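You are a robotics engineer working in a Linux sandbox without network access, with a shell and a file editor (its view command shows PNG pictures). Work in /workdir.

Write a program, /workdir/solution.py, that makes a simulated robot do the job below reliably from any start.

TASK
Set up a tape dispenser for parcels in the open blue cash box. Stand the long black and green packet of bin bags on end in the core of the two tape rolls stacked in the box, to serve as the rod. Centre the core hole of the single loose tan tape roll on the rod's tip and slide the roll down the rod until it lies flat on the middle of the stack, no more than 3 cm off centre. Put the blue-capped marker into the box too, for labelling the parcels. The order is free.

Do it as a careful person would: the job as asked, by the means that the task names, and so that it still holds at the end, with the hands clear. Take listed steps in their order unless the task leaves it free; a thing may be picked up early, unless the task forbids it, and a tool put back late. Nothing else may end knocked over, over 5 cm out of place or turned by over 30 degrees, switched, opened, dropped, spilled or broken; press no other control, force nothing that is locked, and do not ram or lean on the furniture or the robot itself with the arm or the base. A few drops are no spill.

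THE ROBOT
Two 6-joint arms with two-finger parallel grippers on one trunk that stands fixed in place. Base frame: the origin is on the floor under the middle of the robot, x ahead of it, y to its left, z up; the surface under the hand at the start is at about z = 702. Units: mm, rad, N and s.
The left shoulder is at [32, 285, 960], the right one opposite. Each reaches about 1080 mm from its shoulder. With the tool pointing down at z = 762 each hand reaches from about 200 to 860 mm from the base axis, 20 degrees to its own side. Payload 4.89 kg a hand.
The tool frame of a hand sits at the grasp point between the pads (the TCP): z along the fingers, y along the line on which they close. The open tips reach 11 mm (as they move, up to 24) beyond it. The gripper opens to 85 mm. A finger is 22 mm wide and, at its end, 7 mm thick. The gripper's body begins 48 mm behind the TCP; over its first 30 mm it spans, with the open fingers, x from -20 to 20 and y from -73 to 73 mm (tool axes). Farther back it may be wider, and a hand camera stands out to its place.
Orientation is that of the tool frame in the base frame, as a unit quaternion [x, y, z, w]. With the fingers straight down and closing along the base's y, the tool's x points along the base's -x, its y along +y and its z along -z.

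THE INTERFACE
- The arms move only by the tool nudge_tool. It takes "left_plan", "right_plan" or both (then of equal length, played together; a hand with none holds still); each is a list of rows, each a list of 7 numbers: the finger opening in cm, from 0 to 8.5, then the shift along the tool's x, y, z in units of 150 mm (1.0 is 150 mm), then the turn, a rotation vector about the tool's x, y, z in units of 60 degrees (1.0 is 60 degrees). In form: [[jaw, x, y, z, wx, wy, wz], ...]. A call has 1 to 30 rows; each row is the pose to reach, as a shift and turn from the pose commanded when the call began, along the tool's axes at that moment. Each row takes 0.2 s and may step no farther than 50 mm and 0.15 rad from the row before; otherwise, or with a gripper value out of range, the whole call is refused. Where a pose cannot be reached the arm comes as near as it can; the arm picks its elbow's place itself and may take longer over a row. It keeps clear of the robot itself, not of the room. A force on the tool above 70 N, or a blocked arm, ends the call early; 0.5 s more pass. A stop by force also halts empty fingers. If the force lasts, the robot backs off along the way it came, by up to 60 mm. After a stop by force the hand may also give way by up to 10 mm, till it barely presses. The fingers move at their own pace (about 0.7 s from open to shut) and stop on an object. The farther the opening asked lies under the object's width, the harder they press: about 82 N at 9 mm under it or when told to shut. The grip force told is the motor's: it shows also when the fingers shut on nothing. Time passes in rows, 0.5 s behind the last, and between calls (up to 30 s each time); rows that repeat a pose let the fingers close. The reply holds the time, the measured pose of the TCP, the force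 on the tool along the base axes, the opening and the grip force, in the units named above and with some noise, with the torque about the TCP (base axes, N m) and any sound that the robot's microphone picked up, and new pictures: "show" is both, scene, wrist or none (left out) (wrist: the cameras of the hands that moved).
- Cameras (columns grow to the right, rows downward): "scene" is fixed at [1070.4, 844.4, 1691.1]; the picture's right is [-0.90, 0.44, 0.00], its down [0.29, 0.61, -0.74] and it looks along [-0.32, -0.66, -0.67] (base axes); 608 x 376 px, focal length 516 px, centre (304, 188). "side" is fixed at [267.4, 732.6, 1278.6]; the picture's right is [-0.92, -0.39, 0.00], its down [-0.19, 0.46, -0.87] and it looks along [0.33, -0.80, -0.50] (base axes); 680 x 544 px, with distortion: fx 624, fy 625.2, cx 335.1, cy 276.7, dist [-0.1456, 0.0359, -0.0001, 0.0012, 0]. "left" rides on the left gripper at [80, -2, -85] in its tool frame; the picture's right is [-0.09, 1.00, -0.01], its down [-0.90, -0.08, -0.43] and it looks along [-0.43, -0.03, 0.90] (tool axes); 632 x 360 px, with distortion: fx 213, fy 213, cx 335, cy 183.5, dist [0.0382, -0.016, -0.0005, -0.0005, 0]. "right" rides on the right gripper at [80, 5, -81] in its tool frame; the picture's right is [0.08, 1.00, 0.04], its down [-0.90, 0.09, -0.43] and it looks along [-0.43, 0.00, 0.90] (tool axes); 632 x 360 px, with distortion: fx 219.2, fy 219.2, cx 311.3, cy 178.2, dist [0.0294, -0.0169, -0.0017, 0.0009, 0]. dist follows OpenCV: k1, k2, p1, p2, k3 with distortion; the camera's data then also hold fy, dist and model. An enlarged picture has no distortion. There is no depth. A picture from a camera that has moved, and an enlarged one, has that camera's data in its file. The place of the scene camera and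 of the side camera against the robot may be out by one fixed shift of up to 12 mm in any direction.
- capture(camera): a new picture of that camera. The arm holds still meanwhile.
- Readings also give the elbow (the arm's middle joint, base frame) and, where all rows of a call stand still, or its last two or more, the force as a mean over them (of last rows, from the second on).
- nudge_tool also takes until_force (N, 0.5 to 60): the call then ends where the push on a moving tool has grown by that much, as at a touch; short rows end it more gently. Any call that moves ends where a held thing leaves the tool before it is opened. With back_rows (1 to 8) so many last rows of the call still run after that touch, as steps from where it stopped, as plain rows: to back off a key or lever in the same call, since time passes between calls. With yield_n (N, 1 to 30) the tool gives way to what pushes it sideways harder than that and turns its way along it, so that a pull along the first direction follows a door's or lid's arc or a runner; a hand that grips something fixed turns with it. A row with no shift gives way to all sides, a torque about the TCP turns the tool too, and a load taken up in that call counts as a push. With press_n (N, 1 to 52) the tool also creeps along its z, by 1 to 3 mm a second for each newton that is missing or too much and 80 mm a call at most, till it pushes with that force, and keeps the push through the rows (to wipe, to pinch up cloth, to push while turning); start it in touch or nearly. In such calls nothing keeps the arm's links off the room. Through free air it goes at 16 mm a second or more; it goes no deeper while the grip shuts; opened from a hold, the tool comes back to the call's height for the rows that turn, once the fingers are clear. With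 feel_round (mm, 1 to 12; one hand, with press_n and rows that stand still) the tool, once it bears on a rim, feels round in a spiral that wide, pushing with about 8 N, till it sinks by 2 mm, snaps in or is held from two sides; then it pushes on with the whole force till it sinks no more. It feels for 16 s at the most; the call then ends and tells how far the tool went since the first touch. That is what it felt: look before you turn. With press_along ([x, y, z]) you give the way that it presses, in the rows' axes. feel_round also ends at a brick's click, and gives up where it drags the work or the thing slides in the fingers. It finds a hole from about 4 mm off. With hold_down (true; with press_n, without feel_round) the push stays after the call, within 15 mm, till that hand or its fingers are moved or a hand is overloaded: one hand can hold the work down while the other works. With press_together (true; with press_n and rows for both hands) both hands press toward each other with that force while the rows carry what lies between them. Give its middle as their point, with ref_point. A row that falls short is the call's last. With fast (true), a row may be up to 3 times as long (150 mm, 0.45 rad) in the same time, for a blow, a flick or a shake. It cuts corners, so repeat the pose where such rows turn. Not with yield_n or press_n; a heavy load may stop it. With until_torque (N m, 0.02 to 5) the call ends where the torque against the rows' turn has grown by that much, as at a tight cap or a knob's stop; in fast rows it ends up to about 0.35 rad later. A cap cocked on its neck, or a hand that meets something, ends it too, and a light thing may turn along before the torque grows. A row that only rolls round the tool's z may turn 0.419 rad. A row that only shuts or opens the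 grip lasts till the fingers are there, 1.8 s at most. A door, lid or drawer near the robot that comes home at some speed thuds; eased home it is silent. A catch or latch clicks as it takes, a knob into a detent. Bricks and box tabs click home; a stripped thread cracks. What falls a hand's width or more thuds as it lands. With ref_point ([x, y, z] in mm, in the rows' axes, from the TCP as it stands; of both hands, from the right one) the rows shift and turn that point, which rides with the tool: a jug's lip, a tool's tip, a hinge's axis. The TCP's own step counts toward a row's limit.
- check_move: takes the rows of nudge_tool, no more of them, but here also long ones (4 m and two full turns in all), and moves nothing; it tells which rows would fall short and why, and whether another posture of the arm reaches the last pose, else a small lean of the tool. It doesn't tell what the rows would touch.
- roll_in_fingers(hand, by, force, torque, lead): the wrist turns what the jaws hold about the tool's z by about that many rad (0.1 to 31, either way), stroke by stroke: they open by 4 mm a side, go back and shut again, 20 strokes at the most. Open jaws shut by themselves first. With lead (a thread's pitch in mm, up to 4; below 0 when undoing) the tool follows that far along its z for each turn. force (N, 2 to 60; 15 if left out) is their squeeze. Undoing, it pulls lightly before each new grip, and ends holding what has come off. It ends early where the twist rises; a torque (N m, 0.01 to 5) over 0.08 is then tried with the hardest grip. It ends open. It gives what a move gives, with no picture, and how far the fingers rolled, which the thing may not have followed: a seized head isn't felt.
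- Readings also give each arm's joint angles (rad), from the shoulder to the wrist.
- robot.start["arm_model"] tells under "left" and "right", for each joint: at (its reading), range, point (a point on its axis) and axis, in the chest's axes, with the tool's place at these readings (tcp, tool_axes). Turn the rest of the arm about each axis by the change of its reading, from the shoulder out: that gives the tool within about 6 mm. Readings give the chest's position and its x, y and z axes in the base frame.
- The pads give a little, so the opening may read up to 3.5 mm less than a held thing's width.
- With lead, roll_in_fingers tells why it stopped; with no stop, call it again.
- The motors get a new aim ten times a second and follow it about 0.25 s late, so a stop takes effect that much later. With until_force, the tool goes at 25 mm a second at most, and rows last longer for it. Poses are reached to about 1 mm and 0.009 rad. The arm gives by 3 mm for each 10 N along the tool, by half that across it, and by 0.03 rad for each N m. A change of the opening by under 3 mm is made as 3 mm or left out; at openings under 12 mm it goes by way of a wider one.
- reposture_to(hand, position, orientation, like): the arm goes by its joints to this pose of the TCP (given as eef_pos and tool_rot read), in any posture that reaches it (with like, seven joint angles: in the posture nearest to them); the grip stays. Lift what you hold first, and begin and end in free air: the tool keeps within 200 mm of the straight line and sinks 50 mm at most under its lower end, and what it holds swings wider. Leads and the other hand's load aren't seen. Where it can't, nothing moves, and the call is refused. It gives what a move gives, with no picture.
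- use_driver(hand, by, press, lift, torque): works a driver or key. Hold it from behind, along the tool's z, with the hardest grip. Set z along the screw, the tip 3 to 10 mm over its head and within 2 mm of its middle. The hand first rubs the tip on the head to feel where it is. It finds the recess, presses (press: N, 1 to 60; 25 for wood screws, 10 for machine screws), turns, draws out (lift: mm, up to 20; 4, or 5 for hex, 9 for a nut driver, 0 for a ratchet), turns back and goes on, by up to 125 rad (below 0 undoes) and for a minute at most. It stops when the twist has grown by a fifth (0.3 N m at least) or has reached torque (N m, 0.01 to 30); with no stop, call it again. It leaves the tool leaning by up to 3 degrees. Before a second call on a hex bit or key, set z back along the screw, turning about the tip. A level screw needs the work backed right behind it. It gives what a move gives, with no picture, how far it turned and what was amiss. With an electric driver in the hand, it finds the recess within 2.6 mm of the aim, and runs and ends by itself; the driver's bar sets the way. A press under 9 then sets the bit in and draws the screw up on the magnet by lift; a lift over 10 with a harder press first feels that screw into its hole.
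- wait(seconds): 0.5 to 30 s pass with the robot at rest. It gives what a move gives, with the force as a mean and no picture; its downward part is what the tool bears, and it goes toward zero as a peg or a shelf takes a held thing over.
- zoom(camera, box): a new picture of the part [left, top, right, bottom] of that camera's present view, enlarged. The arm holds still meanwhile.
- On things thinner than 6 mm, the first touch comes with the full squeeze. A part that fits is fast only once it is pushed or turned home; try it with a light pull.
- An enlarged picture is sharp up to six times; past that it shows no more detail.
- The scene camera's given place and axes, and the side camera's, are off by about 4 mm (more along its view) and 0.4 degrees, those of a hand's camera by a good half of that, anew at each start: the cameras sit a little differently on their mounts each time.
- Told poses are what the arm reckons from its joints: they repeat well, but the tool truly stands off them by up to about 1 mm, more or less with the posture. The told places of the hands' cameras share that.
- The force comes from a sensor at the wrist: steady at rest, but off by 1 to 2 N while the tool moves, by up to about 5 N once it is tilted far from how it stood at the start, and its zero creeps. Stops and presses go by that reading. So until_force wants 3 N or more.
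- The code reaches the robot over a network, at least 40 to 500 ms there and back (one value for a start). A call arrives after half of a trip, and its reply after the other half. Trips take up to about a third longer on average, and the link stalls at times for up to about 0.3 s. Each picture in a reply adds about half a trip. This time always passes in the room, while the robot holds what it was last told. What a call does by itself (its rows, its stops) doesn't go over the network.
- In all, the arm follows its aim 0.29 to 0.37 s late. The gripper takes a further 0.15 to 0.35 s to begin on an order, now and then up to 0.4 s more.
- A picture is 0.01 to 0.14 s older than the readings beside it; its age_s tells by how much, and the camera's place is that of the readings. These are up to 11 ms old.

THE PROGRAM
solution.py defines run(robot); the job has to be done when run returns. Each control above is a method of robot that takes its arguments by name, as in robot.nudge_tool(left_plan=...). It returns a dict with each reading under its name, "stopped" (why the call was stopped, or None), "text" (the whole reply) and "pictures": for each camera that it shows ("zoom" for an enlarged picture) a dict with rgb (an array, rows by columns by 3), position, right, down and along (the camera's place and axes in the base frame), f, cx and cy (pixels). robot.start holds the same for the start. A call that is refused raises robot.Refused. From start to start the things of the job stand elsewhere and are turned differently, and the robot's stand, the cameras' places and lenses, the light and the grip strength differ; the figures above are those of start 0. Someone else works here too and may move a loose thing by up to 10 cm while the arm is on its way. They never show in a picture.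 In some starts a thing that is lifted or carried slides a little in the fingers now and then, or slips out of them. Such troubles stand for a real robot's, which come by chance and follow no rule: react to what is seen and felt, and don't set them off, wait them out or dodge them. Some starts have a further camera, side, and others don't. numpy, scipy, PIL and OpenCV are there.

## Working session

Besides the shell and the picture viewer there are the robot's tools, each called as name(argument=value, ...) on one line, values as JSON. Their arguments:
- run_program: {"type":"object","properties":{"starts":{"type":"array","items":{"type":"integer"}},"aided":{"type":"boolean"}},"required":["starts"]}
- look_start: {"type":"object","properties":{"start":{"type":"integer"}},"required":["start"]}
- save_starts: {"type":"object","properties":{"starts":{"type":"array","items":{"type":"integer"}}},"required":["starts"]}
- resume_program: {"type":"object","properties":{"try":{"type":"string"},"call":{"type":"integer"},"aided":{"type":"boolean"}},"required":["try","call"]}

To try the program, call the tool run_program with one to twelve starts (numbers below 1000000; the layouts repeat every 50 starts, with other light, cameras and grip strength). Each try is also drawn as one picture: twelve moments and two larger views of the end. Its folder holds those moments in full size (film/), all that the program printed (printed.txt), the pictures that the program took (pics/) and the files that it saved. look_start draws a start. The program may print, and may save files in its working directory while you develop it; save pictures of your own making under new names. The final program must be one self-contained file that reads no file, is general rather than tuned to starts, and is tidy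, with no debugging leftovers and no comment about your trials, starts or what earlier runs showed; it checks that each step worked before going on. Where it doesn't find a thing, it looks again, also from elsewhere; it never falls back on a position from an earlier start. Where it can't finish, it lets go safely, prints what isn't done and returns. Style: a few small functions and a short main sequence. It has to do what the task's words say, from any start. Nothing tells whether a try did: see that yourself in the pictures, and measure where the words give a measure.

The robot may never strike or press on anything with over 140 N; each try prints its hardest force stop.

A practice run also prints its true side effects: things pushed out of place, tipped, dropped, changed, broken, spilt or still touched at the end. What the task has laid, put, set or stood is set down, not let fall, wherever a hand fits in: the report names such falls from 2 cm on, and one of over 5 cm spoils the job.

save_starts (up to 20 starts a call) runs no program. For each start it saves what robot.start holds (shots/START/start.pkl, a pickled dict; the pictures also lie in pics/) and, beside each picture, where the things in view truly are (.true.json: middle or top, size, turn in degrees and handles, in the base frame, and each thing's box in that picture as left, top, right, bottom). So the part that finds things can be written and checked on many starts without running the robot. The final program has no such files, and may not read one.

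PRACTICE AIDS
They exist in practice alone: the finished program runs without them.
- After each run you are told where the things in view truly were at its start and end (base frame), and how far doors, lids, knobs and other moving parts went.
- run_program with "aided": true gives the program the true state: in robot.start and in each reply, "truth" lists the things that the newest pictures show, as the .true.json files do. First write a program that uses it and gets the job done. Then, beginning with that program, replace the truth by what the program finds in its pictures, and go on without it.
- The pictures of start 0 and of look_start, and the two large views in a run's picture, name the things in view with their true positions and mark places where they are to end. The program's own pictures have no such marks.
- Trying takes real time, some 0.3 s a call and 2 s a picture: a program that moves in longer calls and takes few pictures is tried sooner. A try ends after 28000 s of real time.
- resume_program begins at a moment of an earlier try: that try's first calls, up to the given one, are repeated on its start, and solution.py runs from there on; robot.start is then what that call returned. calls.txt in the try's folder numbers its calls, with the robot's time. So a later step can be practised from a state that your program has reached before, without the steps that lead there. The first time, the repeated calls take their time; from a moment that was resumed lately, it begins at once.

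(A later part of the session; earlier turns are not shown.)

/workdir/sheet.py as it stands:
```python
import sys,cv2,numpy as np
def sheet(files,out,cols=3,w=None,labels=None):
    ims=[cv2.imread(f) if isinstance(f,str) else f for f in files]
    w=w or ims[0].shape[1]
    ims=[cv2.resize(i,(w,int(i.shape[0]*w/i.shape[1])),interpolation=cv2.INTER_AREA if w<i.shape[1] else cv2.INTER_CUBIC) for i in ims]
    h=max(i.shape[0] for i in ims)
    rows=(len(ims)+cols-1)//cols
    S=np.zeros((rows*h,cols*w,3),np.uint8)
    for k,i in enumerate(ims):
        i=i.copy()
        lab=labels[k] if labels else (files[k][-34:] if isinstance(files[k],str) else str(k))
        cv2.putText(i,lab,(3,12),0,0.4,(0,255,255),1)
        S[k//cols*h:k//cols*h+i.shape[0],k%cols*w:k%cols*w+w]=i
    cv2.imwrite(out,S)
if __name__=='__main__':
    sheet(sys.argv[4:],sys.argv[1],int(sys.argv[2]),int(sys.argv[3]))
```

View /workdir/my/a.png

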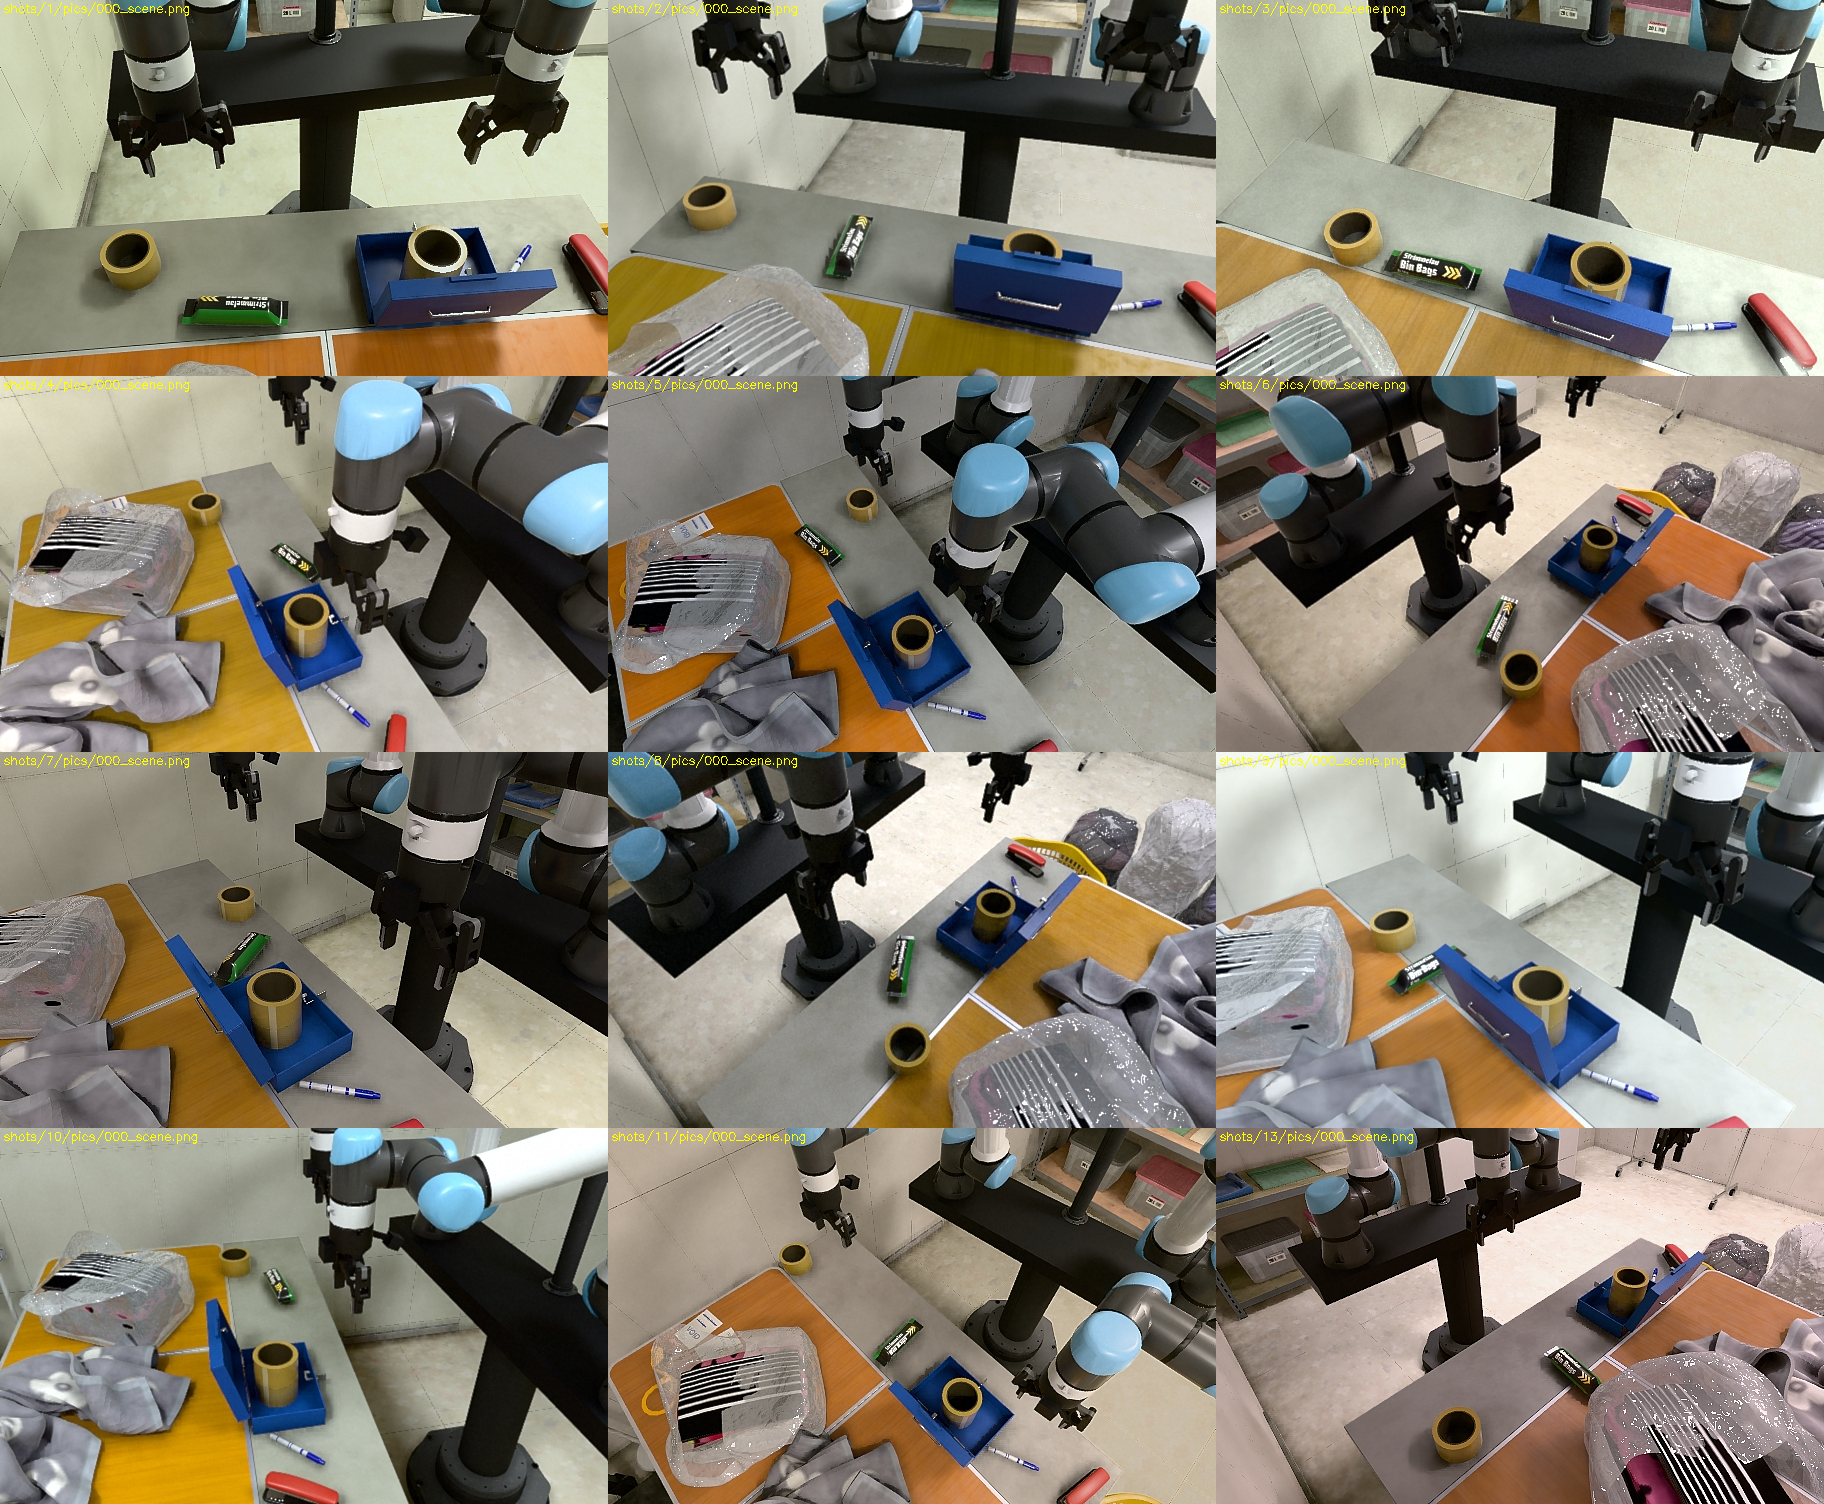

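View /workdir/my/b.png

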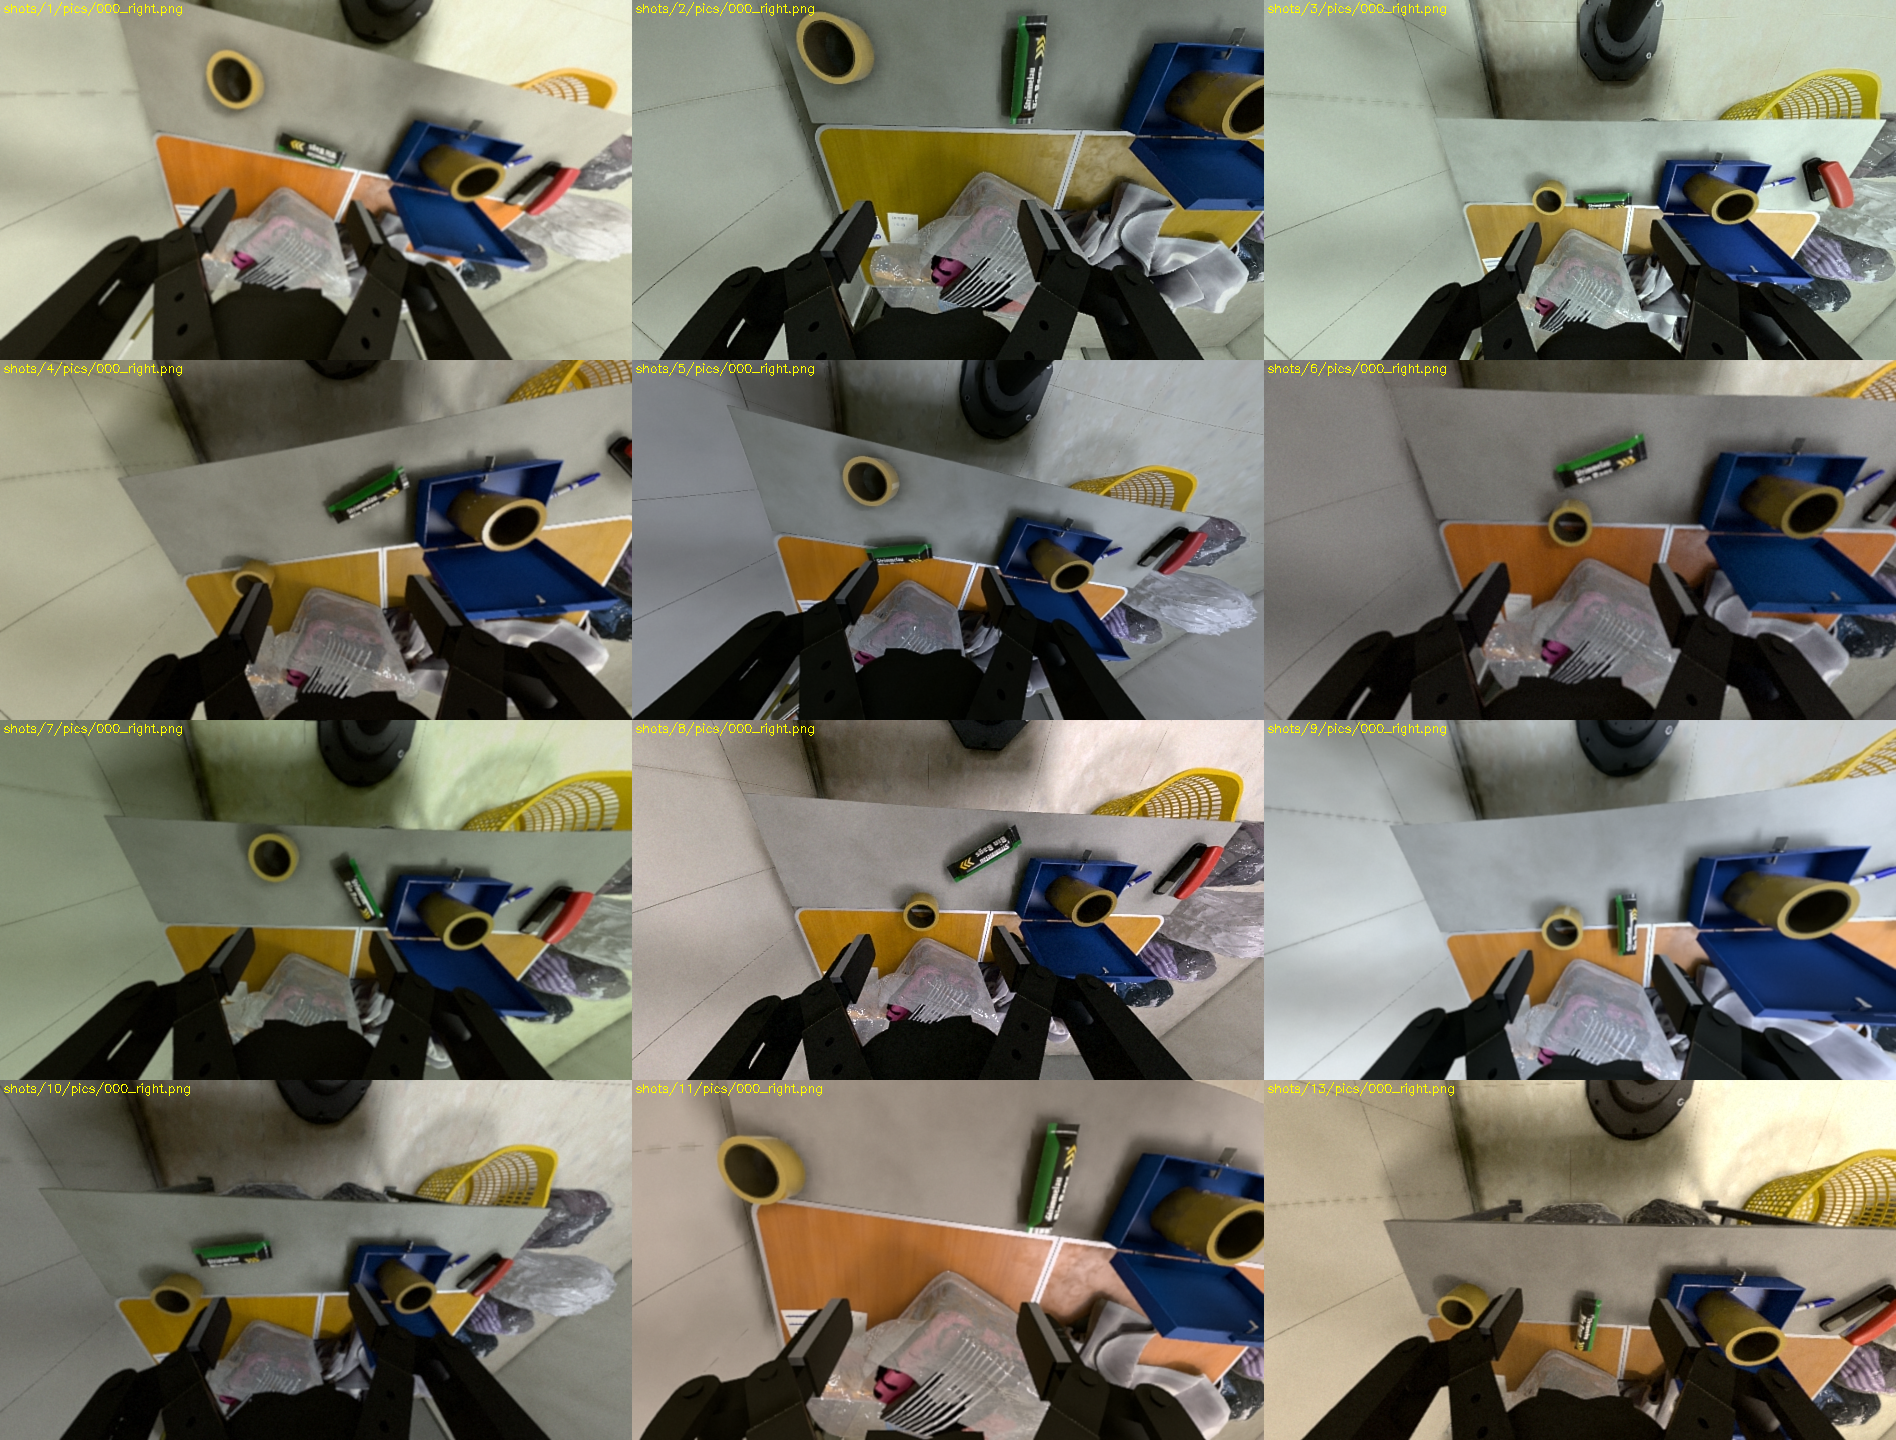

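View /workdir/my/c.png

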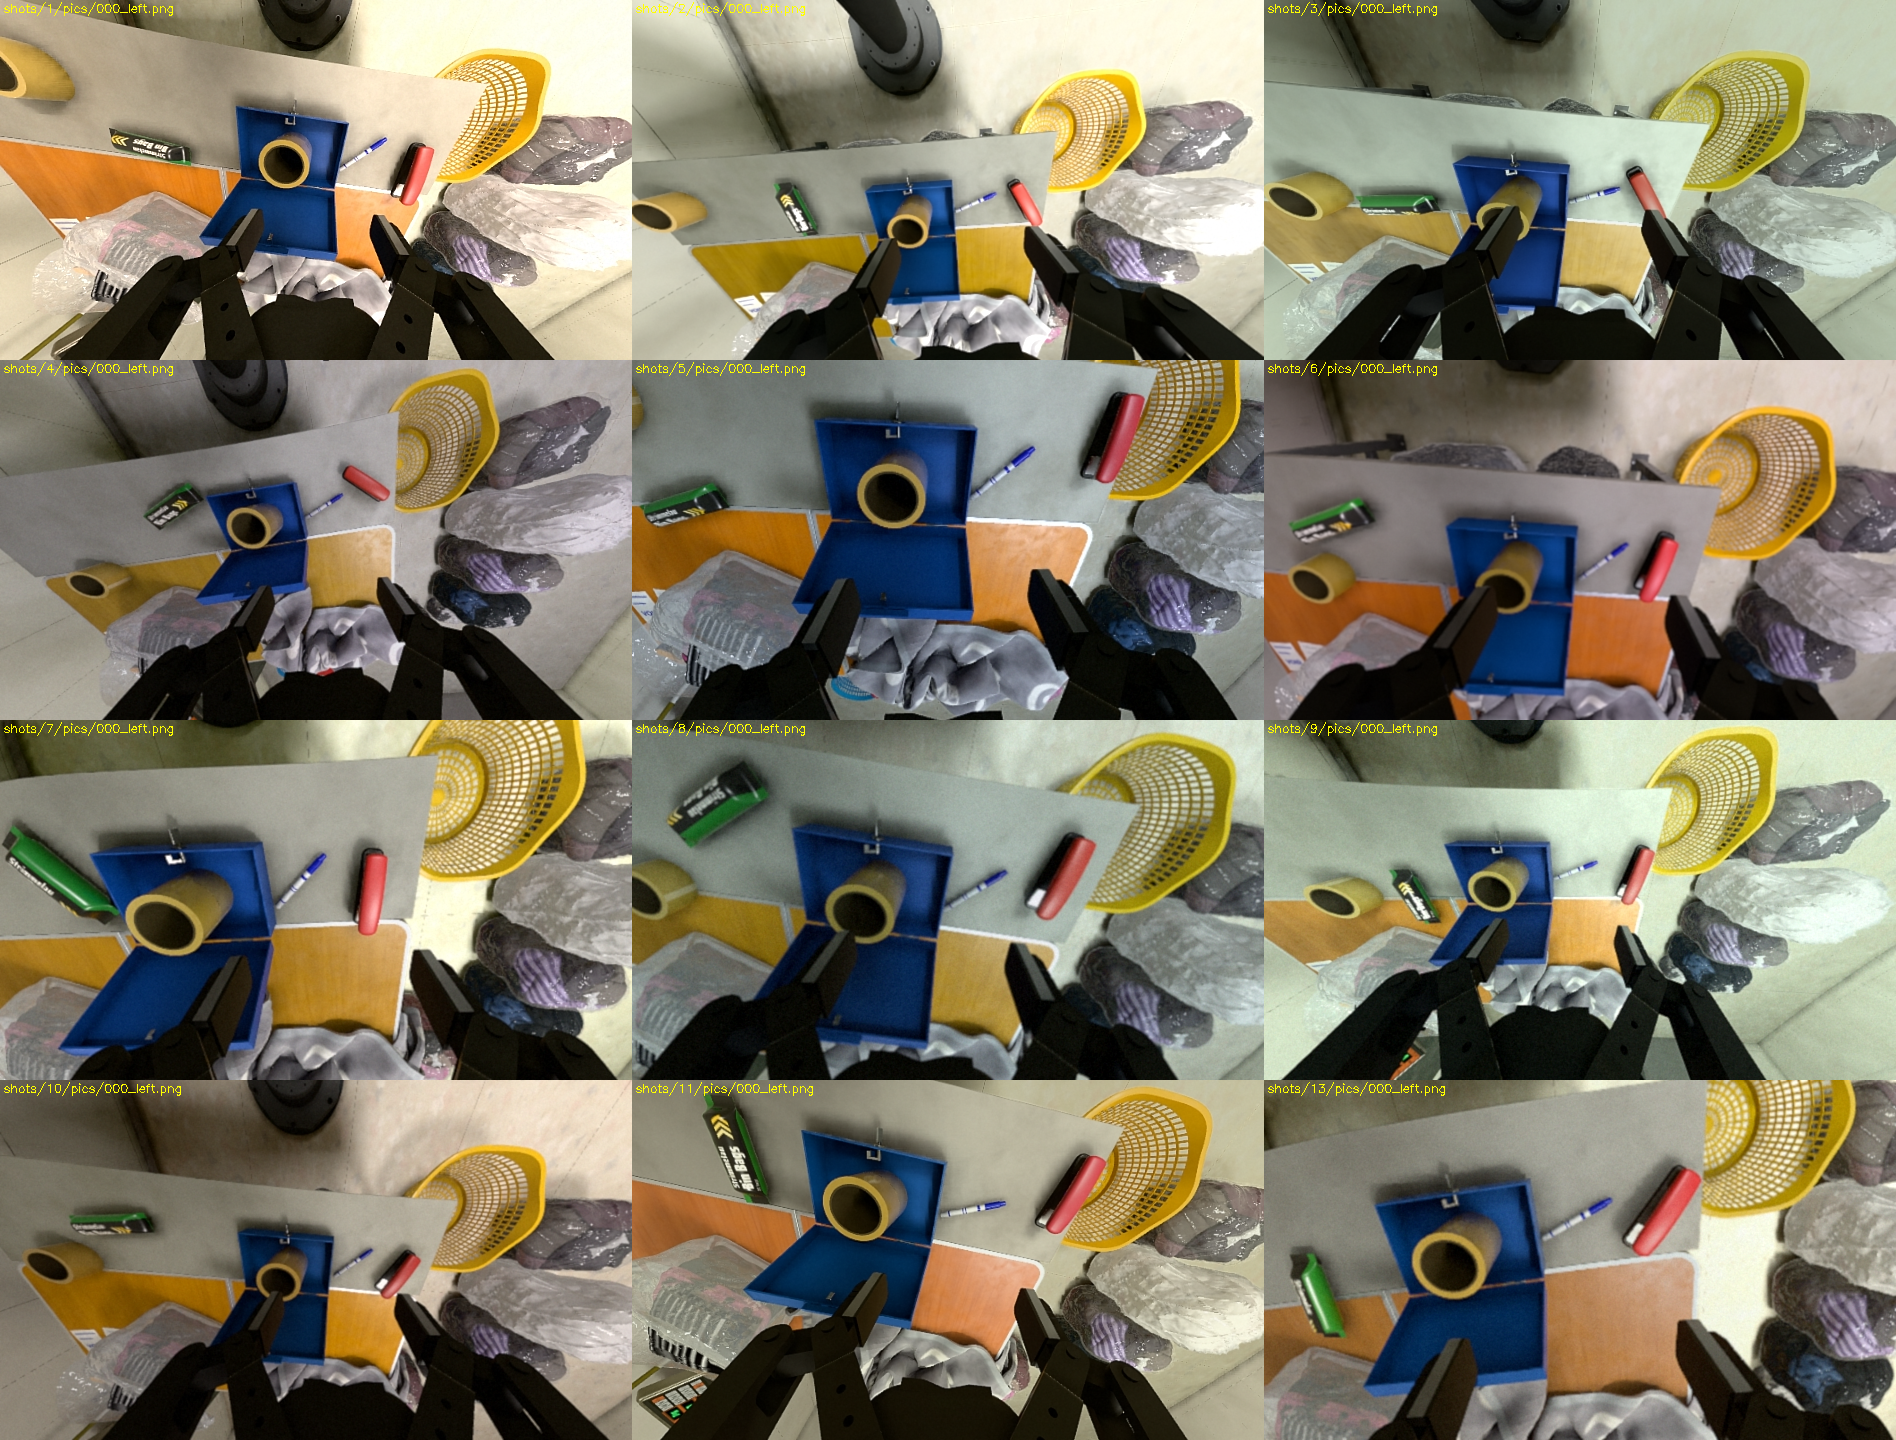

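```bash
cd /workdir && cat > truth.py <<'E'
import json,pickle,glob,os,numpy as np
def parse(things):
    T={}
    for t in things:
        n=t['name']
        if n=='spare roll of tape':
            n='top' if t['centre'][2]>765 and t['centre'][2]<815 else 'loose'
        T[n]=t
    return T
def load(s):
    d=pickle.load(open(f'/workdir/shots/{s}/start.pkl','rb'))
    th=[]
    for f in glob.glob(f'/workdir/shots/{s}/pics/*.true.json'): th+=json.load(open(f))['things']
    return d,parse(th)
if __name__=='__main__':
  for s in sorted(map(int,os.listdir('shots'))):
    d,T=load(s)
    b=T['cash box'];p=T['roll of bin bags'];m=T['marker pen'];c=T["marker's cap"]
    v=np.subtract(c['centre'],m['centre'])
    print(s,'box',b['centre'][:2],b['size'][0],b['yaw'],b['foot_top_z'][0],'pk',p['centre'][:2],p['yaw'],p['size'][0],p['tilt'],'roll',T['loose']['centre'][:2],T['loose']['size'][0],'mk',np.subtract(m['centre'],b['centre'])[:2],round(np.degrees(np.arctan2(v[1],v[0]))),'f',[round(d['pictures'][k]['f']) for k in('left','right')],len(d['pictures']))
E
python3 truth.py | tr -d ',' | sed 's/\.0//g'
cat > solution.py <<'E'
import numpy as np, pickle
from scipy.spatial.transform import Rotation as Rot
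DOWN=np.diag([-1.,1,-1])
class Hand:
    def __init__(s,robot,name):
        s.r=robot;s.n=name;s.last=robot.start
    @property
    def p(s): return np.array(s.last[s.n+'_eef_pos'])
    @property
    def R(s): return Rot.from_quat(s.last[s.n+'_tool_rot']).as_matrix()
    def go(s,p,R,jaw=85,**k):
        d=s.R.T@(np.array(p)-s.p); w=Rot.from_matrix(s.R.T@R).as_rotvec()
        n=int(max(np.linalg.norm(d)/40,np.linalg.norm(w)/0.13,3))+1
        rows=[[jaw/10,*(d*t/150),*(w*t/np.radians(60))] for t in np.arange(1,n+1)/n]
        s.last=s.r.nudge_tool(**{s.n+'_plan':rows},**k)
        print(s.last['text'])
        return s.last
def proj(c,P):
    v=np.array(P)-c['position'];z=v@c['along']
    return c['cx']+c['f']*(v@c['right'])/z,c['cy']+c['f']*(v@c['down'])/z,c['f']/z
def zoom(robot,cam,P,r):
    c=robot.capture(camera=cam)['pictures'][cam]
    u,v,k=proj(c,P);H,W=c['rgb'].shape[:2]
    o=robot.zoom(camera=cam,box=[int(max(0,u-r*k)),int(max(0,v-r*k)),int(min(W,u+r*k)),int(min(H,v+r*k))])
    z=o['pictures']['zoom'];print({k:(v if k!='rgb' else v.shape) for k,v in z.items()})
def run(robot):
    T={t['name']+('2' if t['name'].startswith('spare') and t['centre'][2]>765 else ''):t for t in robot.start['truth']}
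    print(robot.start['truth'])
    L=Hand(robot,'left');R=Hand(robot,'right')
    pk=np.array(T['roll of bin bags']['centre']);yaw=np.radians(T['roll of bin bags']['yaw'])
    zoom(robot,'side',pk,120)
    Rz=Rot.from_euler('z',yaw).as_matrix()
    R.go(pk+Rz@[80,0,150],Rz@DOWN)
    zoom(robot,'right',pk,120)
    R.go(pk+Rz@[-130,0,30],Rz@DOWN)
    zoom(robot,'right',pk+Rz@[-60,0,0],80)
    R.go(pk+Rz@[-130,0,100],Rz@DOWN)
    R.go(pk+Rz@[0,-180,100],Rz@DOWN)
    R.go(pk+Rz@[0,-130,10],Rz@Rot.from_euler('z',1.57).as_matrix()@Rot.from_euler('y',-0.3).as_matrix()@DOWN)
    zoom(robot,'right',pk,120)
    R.go(R.p+[0,0,200],DOWN)
    st=np.array(T['spare roll of tape2']['centre'])
    L.go(st+[10,0,190],DOWN)
    zoom(robot,'left',st,140)
    side=robot.start['pictures']['side']
    P=np.array([520,330,950.]);v=P-side['position'];a=np.arctan2(v[1],v[0])
    e=np.arctan2(-v[2],np.hypot(v[0],v[1]))
    Q=Rot.from_euler('z',a).as_matrix()@Rot.from_euler('y',e).as_matrix()@DOWN
    for jaw in (85,50,12):
        L.go(P,Q,jaw)
        zoom(robot,'side',P-Q[:,2]*70,130)
    L.go(P,Q@Rot.from_euler('z',-1.57).as_matrix(),12)
    zoom(robot,'side',P-Q[:,2]*70,130)
E
```

```text
0 box [705 122] 249 -94 702 pk [593 -257] -28 189 2 roll [755 -363] 100 mk [ 12. 172.] 131 f [213 219] 4
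1 box [636 37] 242 -96 699 pk [647 -322] -102 184 2 roll [503 -505] 100 mk [ 15. 172.] 129 f [152 151] 4
2 box [659 110] 237 -92 691 pk [625 -239] -178 180 2 roll [584 -577] 100 mk [  5. 178.] 112 f [162 207] 4
3 box [658 144] 237 -94 701 pk [695 -159] 92 180 2 roll [671 -335] 100 mk [ 10. 178.] 110 f [164 147] 4
4 box [670 213] 234 -85 695 pk [625 -28] 116 178 2 roll [832 -343] 100 mk [-14. 175.] 117 f [141 185] 4
5 box [642 18] 250 -97 694 pk [674 -424] 100 190 2 roll [477 -473] 100 mk [ 23. 178.] 129 f [243 144] 4
6 box [684 125] 250 -91 710 pk [614 -254] 109 190 2 roll [751 -323] 100 mk [  6. 179.] 134 f [240 194] 4
7 box [635 123] 243 -90 696 pk [601 -98] 33 185 2 roll [515 -309] 100 mk [ -5. 173.] 136 f [217 159] 4
8 box [712 77] 249 -95 709 pk [598 -175] -61 189 2 roll [748 -348] 100 mk [ 14. 172.] 129 f [218 169] 4
9 box [666 200] 235 -86 699 pk [765 -65] -173 178 2 roll [766 -228] 100 mk [-13. 175.] 116 f [157 160] 4
10 box [712 64] 238 -96 691 pk [605 -369] 92 181 2 roll [707 -538] 100 mk [ 16. 173.] 130 f [157 167] 4
11 box [699 87] 237 -97 696 pk [655 -175] 179 180 2 roll [645 -656] 100 mk [ 20. 178.] 107 f [185 236] 4
12 box [636 154] 248 -89 706 pk [703 -266] -78 188 2 roll [568 -532] 100 mk [ -6. 172.] 136 f [233 172] 4
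13 box [714 132] 236 -88 697 pk [801 -177] -4 180 2 roll [759 -498] 100 mk [ -7. 178.] 115 f [277 175] 4
14 box [712 110] 232 -96 699 pk [752 -306] 11 176 2 roll [570 -547] 100 mk [ 15. 176.] 85 f [192 192] 4
15 box [670 58] 249 -95 704 pk [661 -426] -116 189 2 roll [674 -632] 100 mk [ 15. 174.] 131 f [179 213] 4
16 box [644 81] 243 -93 694 pk [686 -174] -47 185 2 roll [592 -344] 100 mk [  5. 174.] 132 f [147 174] 4
17 box [680 63] 243 -97 708 pk [485 -301] -100 185 2 roll [736 -360] 100 mk [ 17. 172.] 128 f [180 229] 4
18 box [726 33] 237 -96 695 pk [675 -169] -8 180 2 roll [715 -510] 100 mk [ 19. 176.] 106 f [290 169] 4
19 box [675 209] 240 -83 692 pk [741 -51] 160 182 2 roll [702 -217] 100 mk [-23. 172.] 142 f [213 172] 4
20 box [637 93] 250 -97 706 pk [559 -80] 1 190 2 roll [700 -560] 100 mk [ 24. 180.] 129 f [138 192] 4
21 box [673 208] 239 -85 708 pk [710 -267] 178 181 2 roll [807 -445] 100 mk [-18. 174.] 140 f [162 187] 4
22 box [714 137] 232 -87 699 pk [783 -198] -99 176 2 roll [688 -441] 100 mk [-10. 176.] 93 f [173 197] 4
23 box [680 35] 237 -96 691 pk [595 -167] 174 180 2 roll [628 -408] 100 mk [ 18. 174.] 129 f [174 206] 4
24 box [643 122] 242 -92 706 pk [551 -83] -30 184 2 roll [580 -296] 100 mk [  2. 174.] 134 f [167 193] 4
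25 box [689 121] 237 -91 692 pk [640 -139] 13 180 2 roll [719 -289] 100 mk [  1. 175.] 135 f [244 224] 4
26 box [666 76] 247 -93 709 pk [788 -71] -92 188 2 roll [682 -531] 100 mk [  5. 172.] 131 f [242 176] 4
27 box [684 258] 238 -84 708 pk [834 -70] -57 181 2 roll [665 -192] 100 mk [-20. 173.] 141 f [163 190] 4
28 box [647 168] 250 -85 705 pk [728 -79] 149 190 2 roll [679 -459] 100 mk [-12. 181.] 139 f [244 158] 4
29 box [670 145] 232 -90 704 pk [656 -196] 98 176 2 roll [781 -419] 100 mk [ -1. 175.] 90 f [165 169] 4
30 box [669 54] 242 -96 699 pk [563 -228] -139 184 2 roll [504 -490] 100 mk [ 13. 171.] 129 f [172 205] 4
31 box [627 212] 242 -89 708 pk [691 -184] -33 184 2 roll [505 -195] 100 mk [ -7. 173.] 136 f [165 255] 4
32 box [654 202] 242 -90 702 pk [691 -95] 21 184 2 roll [542 -247] 100 mk [ -4. 174.] 136 f [162 197] 4
33 box [698 230] 243 -84 702 pk [592 -68] -117 184 2 roll [844 -225] 100 mk [-21. 172.] 141 f [168 278] 4
34 box [681 141] 245 -94 710 pk [630 -197] -143 186 2 roll [749 -513] 100 mk [  6. 172.] 131 f [155 153] 4
35 box [675 186] 237 -90 694 pk [631 -211] 46 180 2 roll [768 -520] 100 mk [ -1. 179.] 113 f [164 211] 4
36 box [683 207] 245 -84 698 pk [631 -129] -171 186 2 roll [785 -221] 100 mk [-22. 172.] 141 f [229 251] 4
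37 box [632 121] 244 -89 707 pk [727 -282] -97 185 2 roll [717 -543] 100 mk [ -7. 173.] 136 f [166 282] 4
38 box [723 140] 237 -93 707 pk [727 -240] -175 180 2 roll [704 -516] 100 mk [  8. 177.] 109 f [162 168] 4
39 box [657 145] 236 -87 697 pk [800 -186] 81 180 2 roll [587 -234] 100 mk [ -9. 176.] 116 f [157 202] 4
```

run_program(starts=[0], aided=true)

```text
start 0: the program ran to its end; ended at 37 s after 29 calls; force stops 0; side effects: none; picture: runs/003_start0/film.png
truly, at the start (base frame, mm): roll of bin bags middle [593.0, -257.0, 728.0], turned -28.0 degrees; cash box middle [705.0, 122.0, 730.0], turned -94.0 degrees; spare roll of tape middle [755.0, -363.0, 731.0], turned 52.0 degrees; spare roll of tape middle [714.0, 121.0, 792.0], turned 86.0 degrees; marker pen middle [717.0, 294.0, 709.0], turned -51.0 degrees; cash box's key middle [625.0, 121.0, 734.0], turned to -0.0 degrees (shut 0.0, open 90.0); cash box's lid middle [834.0, 112.0, 834.0], turned to 105.0 degrees (shut 0.0, open 105.0); roll of packing tape middle [714.0, 121.0, 734.0], turned 86.0 degrees; marker's cap middle [680.0, 337.0, 709.0], turned -51.0 degrees
truly, at the end (base frame, mm): roll of bin bags middle [596.0, -208.0, 728.0], turned -28.0 degrees; cash box middle [705.0, 122.0, 730.0], turned -94.0 degrees; spare roll of tape middle [755.0, -363.0, 731.0], turned 52.0 degrees; spare roll of tape middle [714.0, 121.0, 792.0], turned 86.0 degrees; marker pen middle [717.0, 294.0, 709.0], turned -51.0 degrees; marker's cap middle [680.0, 337.0, 709.0], turned -51.0 degrees; stapler arm middle [700.0, 440.0, 745.0], turned to -0.0 degrees (shut 0.0, open 9.0); stapler middle [702.0, 440.0, 719.0], turned -161.0 degrees; cash box's key middle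 [625.0, 121.0, 734.0], turned to -0.0 degrees (shut 0.0, open 90.0); roll of packing tape middle [714.0, 121.0, 734.0], turned 86.0 degrees; cash box's lid middle [834.0, 112.0, 834.0], turned to 105.0 degrees (shut 0.0, open 105.0)
truly, parts that move: cash box's key turns from 0 (shut) to 90 (open) degrees: -0 at the start, -0 to -0 on the way, -0 at the end; cash box's lid turns from 0 (shut) to 105 (open) degrees: 105 at the start, 105 to 105 on the way, 105 at the end; stapler arm turns from 0 (shut) to 9 (open) degrees: -0 at the start, -0 to -0 on the way, -0 at the end
joints allow a turn about the tool's z of: [2.269, -3.84]
chest position: [0.1, -0.1, 960.0]
chest axes: [[1.0, 0.0, 0.0], [0.0, 1.0, 0.0], [0.0, 0.0, 1.0]]
{'position': array([ 267.4,  732.6, 1278.6]), 'right': array([-0.9228, -0.3852,  0.    ]), 'down': array([-0.1928,  0.4618, -0.8658]), 'along': array([ 0.3335, -0.7989, -0.5005]), 'f': 1173.5, 'cx': 519.8, 'cy': 315.0, 'age_s': 0.033, 'rgb': (545, 680, 3)}
clock: 31.6
left_eef_pos: [520.6, 330.7, 949.9]
left_tool_rot: [0.462, 0.836, 0.143, -0.26]
left_contact_force: [-0.4, 0.3, -0.7]
left_wrist_torque: [0.08, -0.1, -0.05]
left_opening: 12.2
left_grasp_force: 0.0
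left_joint angles: [0.131, 0.276, 0.0, 1.77, 1.632, 2.021, -0.782]
left_elbow: [174.1, 398.0, 1369.1]
right_eef_pos: [532.0, -370.7, 937.8]
right_tool_rot: [-0.002, 1.0, -0.002, 0.002]
right_contact_force: [-0.2, 0.3, -0.7]
right_wrist_torque: [-0.05, -0.03, -0.01]
right_opening: 85.0
right_grasp_force: 0.0
right_joint angles: [-0.18, 0.047, 0.0, 2.073, 2.126, 1.574, -0.185]
right_elbow: [81.1, -417.1, 1385.1]
left joints allow a turn about the tool's z of: [2.269, -3.84]
chest position: [0.1, -0.1, 960.0]
chest axes: [[1.0, 0.0, 0.0], [0.0, 1.0, 0.0], [0.0, 0.0, 1.0]]
{'position': array([ 267.4,  732.6, 1278.6]), 'right': array([-0.9228, -0.3852,  0.    ]), 'down': array([-0.1928,  0.4618, -0.8658]), 'along': array([ 0.3335, -0.7989, -0.5005]), 'f': 1173.5, 'cx': 519.8, 'cy': 315.0, 'age_s': 0.043, 'rgb': (545, 680, 3)}
clock: 36.1
left_eef_pos: [520.3, 330.0, 950.3]
left_tool_rot: [-0.263, 0.918, 0.287, -0.083]
left_contact_force: [-0.1, 0.2, -0.9]
left_wrist_torque: [0.12, -0.03, -0.03]
left_opening: 12.2
left_grasp_force: 0.1
left_joint angles: [0.133, 0.278, 0.0, 1.77, 1.628, 2.025, 0.789]
left_elbow: [174.1, 398.0, 1369.1]
right_eef_pos: [532.0, -370.7, 937.8]
right_tool_rot: [-0.002, 1.0, -0.002, 0.002]
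right_contact_force: [-0.4, 0.1, -0.6]
right_wrist_torque: [-0.03, -0.06, 0.0]
right_opening: 85.0
right_grasp_force: 0.1
right_joint angles: [-0.18, 0.047, 0.0, 2.073, 2.126, 1.574, -0.185]
right_elbow: [81.1, -417.1, 1385.1]
left joints allow a turn about the tool's z of: [3.84, -2.269]
chest position: [0.1, -0.1, 960.0]
chest axes: [[1.0, 0.0, 0.0], [0.0, 1.0, 0.0], [0.0, 0.0, 1.0]]
{'position': array([ 267.4,  732.6, 1278.6]), 'right': array([-0.9228, -0.3852,  0.    ]), 'down': array([-0.1928,  0.4618, -0.8658]), 'along': array([ 0.3335, -0.7989, -0.5005]), 'f': 1173.5, 'cx': 519.8, 'cy': 315.0, 'age_s': 0.024, 'rgb': (545, 680, 3)}
```

```bash
cd /workdir && ls runs/003_start0 runs/003_start0/pics; head -30 runs/003_start0/calls.txt | cut -c1-150; python3 sheet.py my/a.png 3 632 runs/003_start0/pics/*zoom.png
```

```text
runs/003_start0:
calls.txt
film
film.png
pics
printed.txt
solution.py

runs/003_start0/pics:
000_left.json
000_left.png
000_right.json
000_right.png
000_scene.json
000_scene.png
000_side.json
000_side.png
001_side.json
001_side.png
002_zoom.json
002_zoom.png
004_right.json
004_right.png
005_zoom.json
005_zoom.png
008_right.json
008_right.png
009_zoom.json
009_zoom.png
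014_right.json
014_right.png
015_zoom.json
015_zoom.png
019_left.json
019_left.png
020_zoom.json
020_zoom.png
023_side.json
023_side.png
024_zoom.json
024_zoom.png
026_side.json
026_side.png
027_zoom.json
027_zoom.png
030_side.json
030_side.png
031_zoom.json
031_zoom.png
033_side.json
033_side.png
034_zoom.json
034_zoom.png
1 0.2 s capture
2 0.7 s zoom
3 3.0 s nudge_tool
4 3.3 s capture
5 3.8 s zoom
6 6.3 s nudge_tool
7 6.6 s capture
8 7.1 s zoom
9 9.0 s nudge_tool
10 12.0 s nudge_tool
11 15.7 s nudge_tool
12 16.1 s capture
13 16.5 s zoom
14 20.3 s nudge_tool
15 22.5 s nudge_tool
16 22.8 s capture
17 23.3 s zoom
18 26.2 s nudge_tool
19 26.5 s capture
20 27.0 s zoom
21 28.9 s nudge_tool
22 29.2 s capture
23 29.7 s zoom
24 31.6 s nudge_tool
25 31.9 s capture
26 32.4 s zoom
27 36.1 s nudge_tool
28 36.4 s capture
29 36.9 s zoom
```

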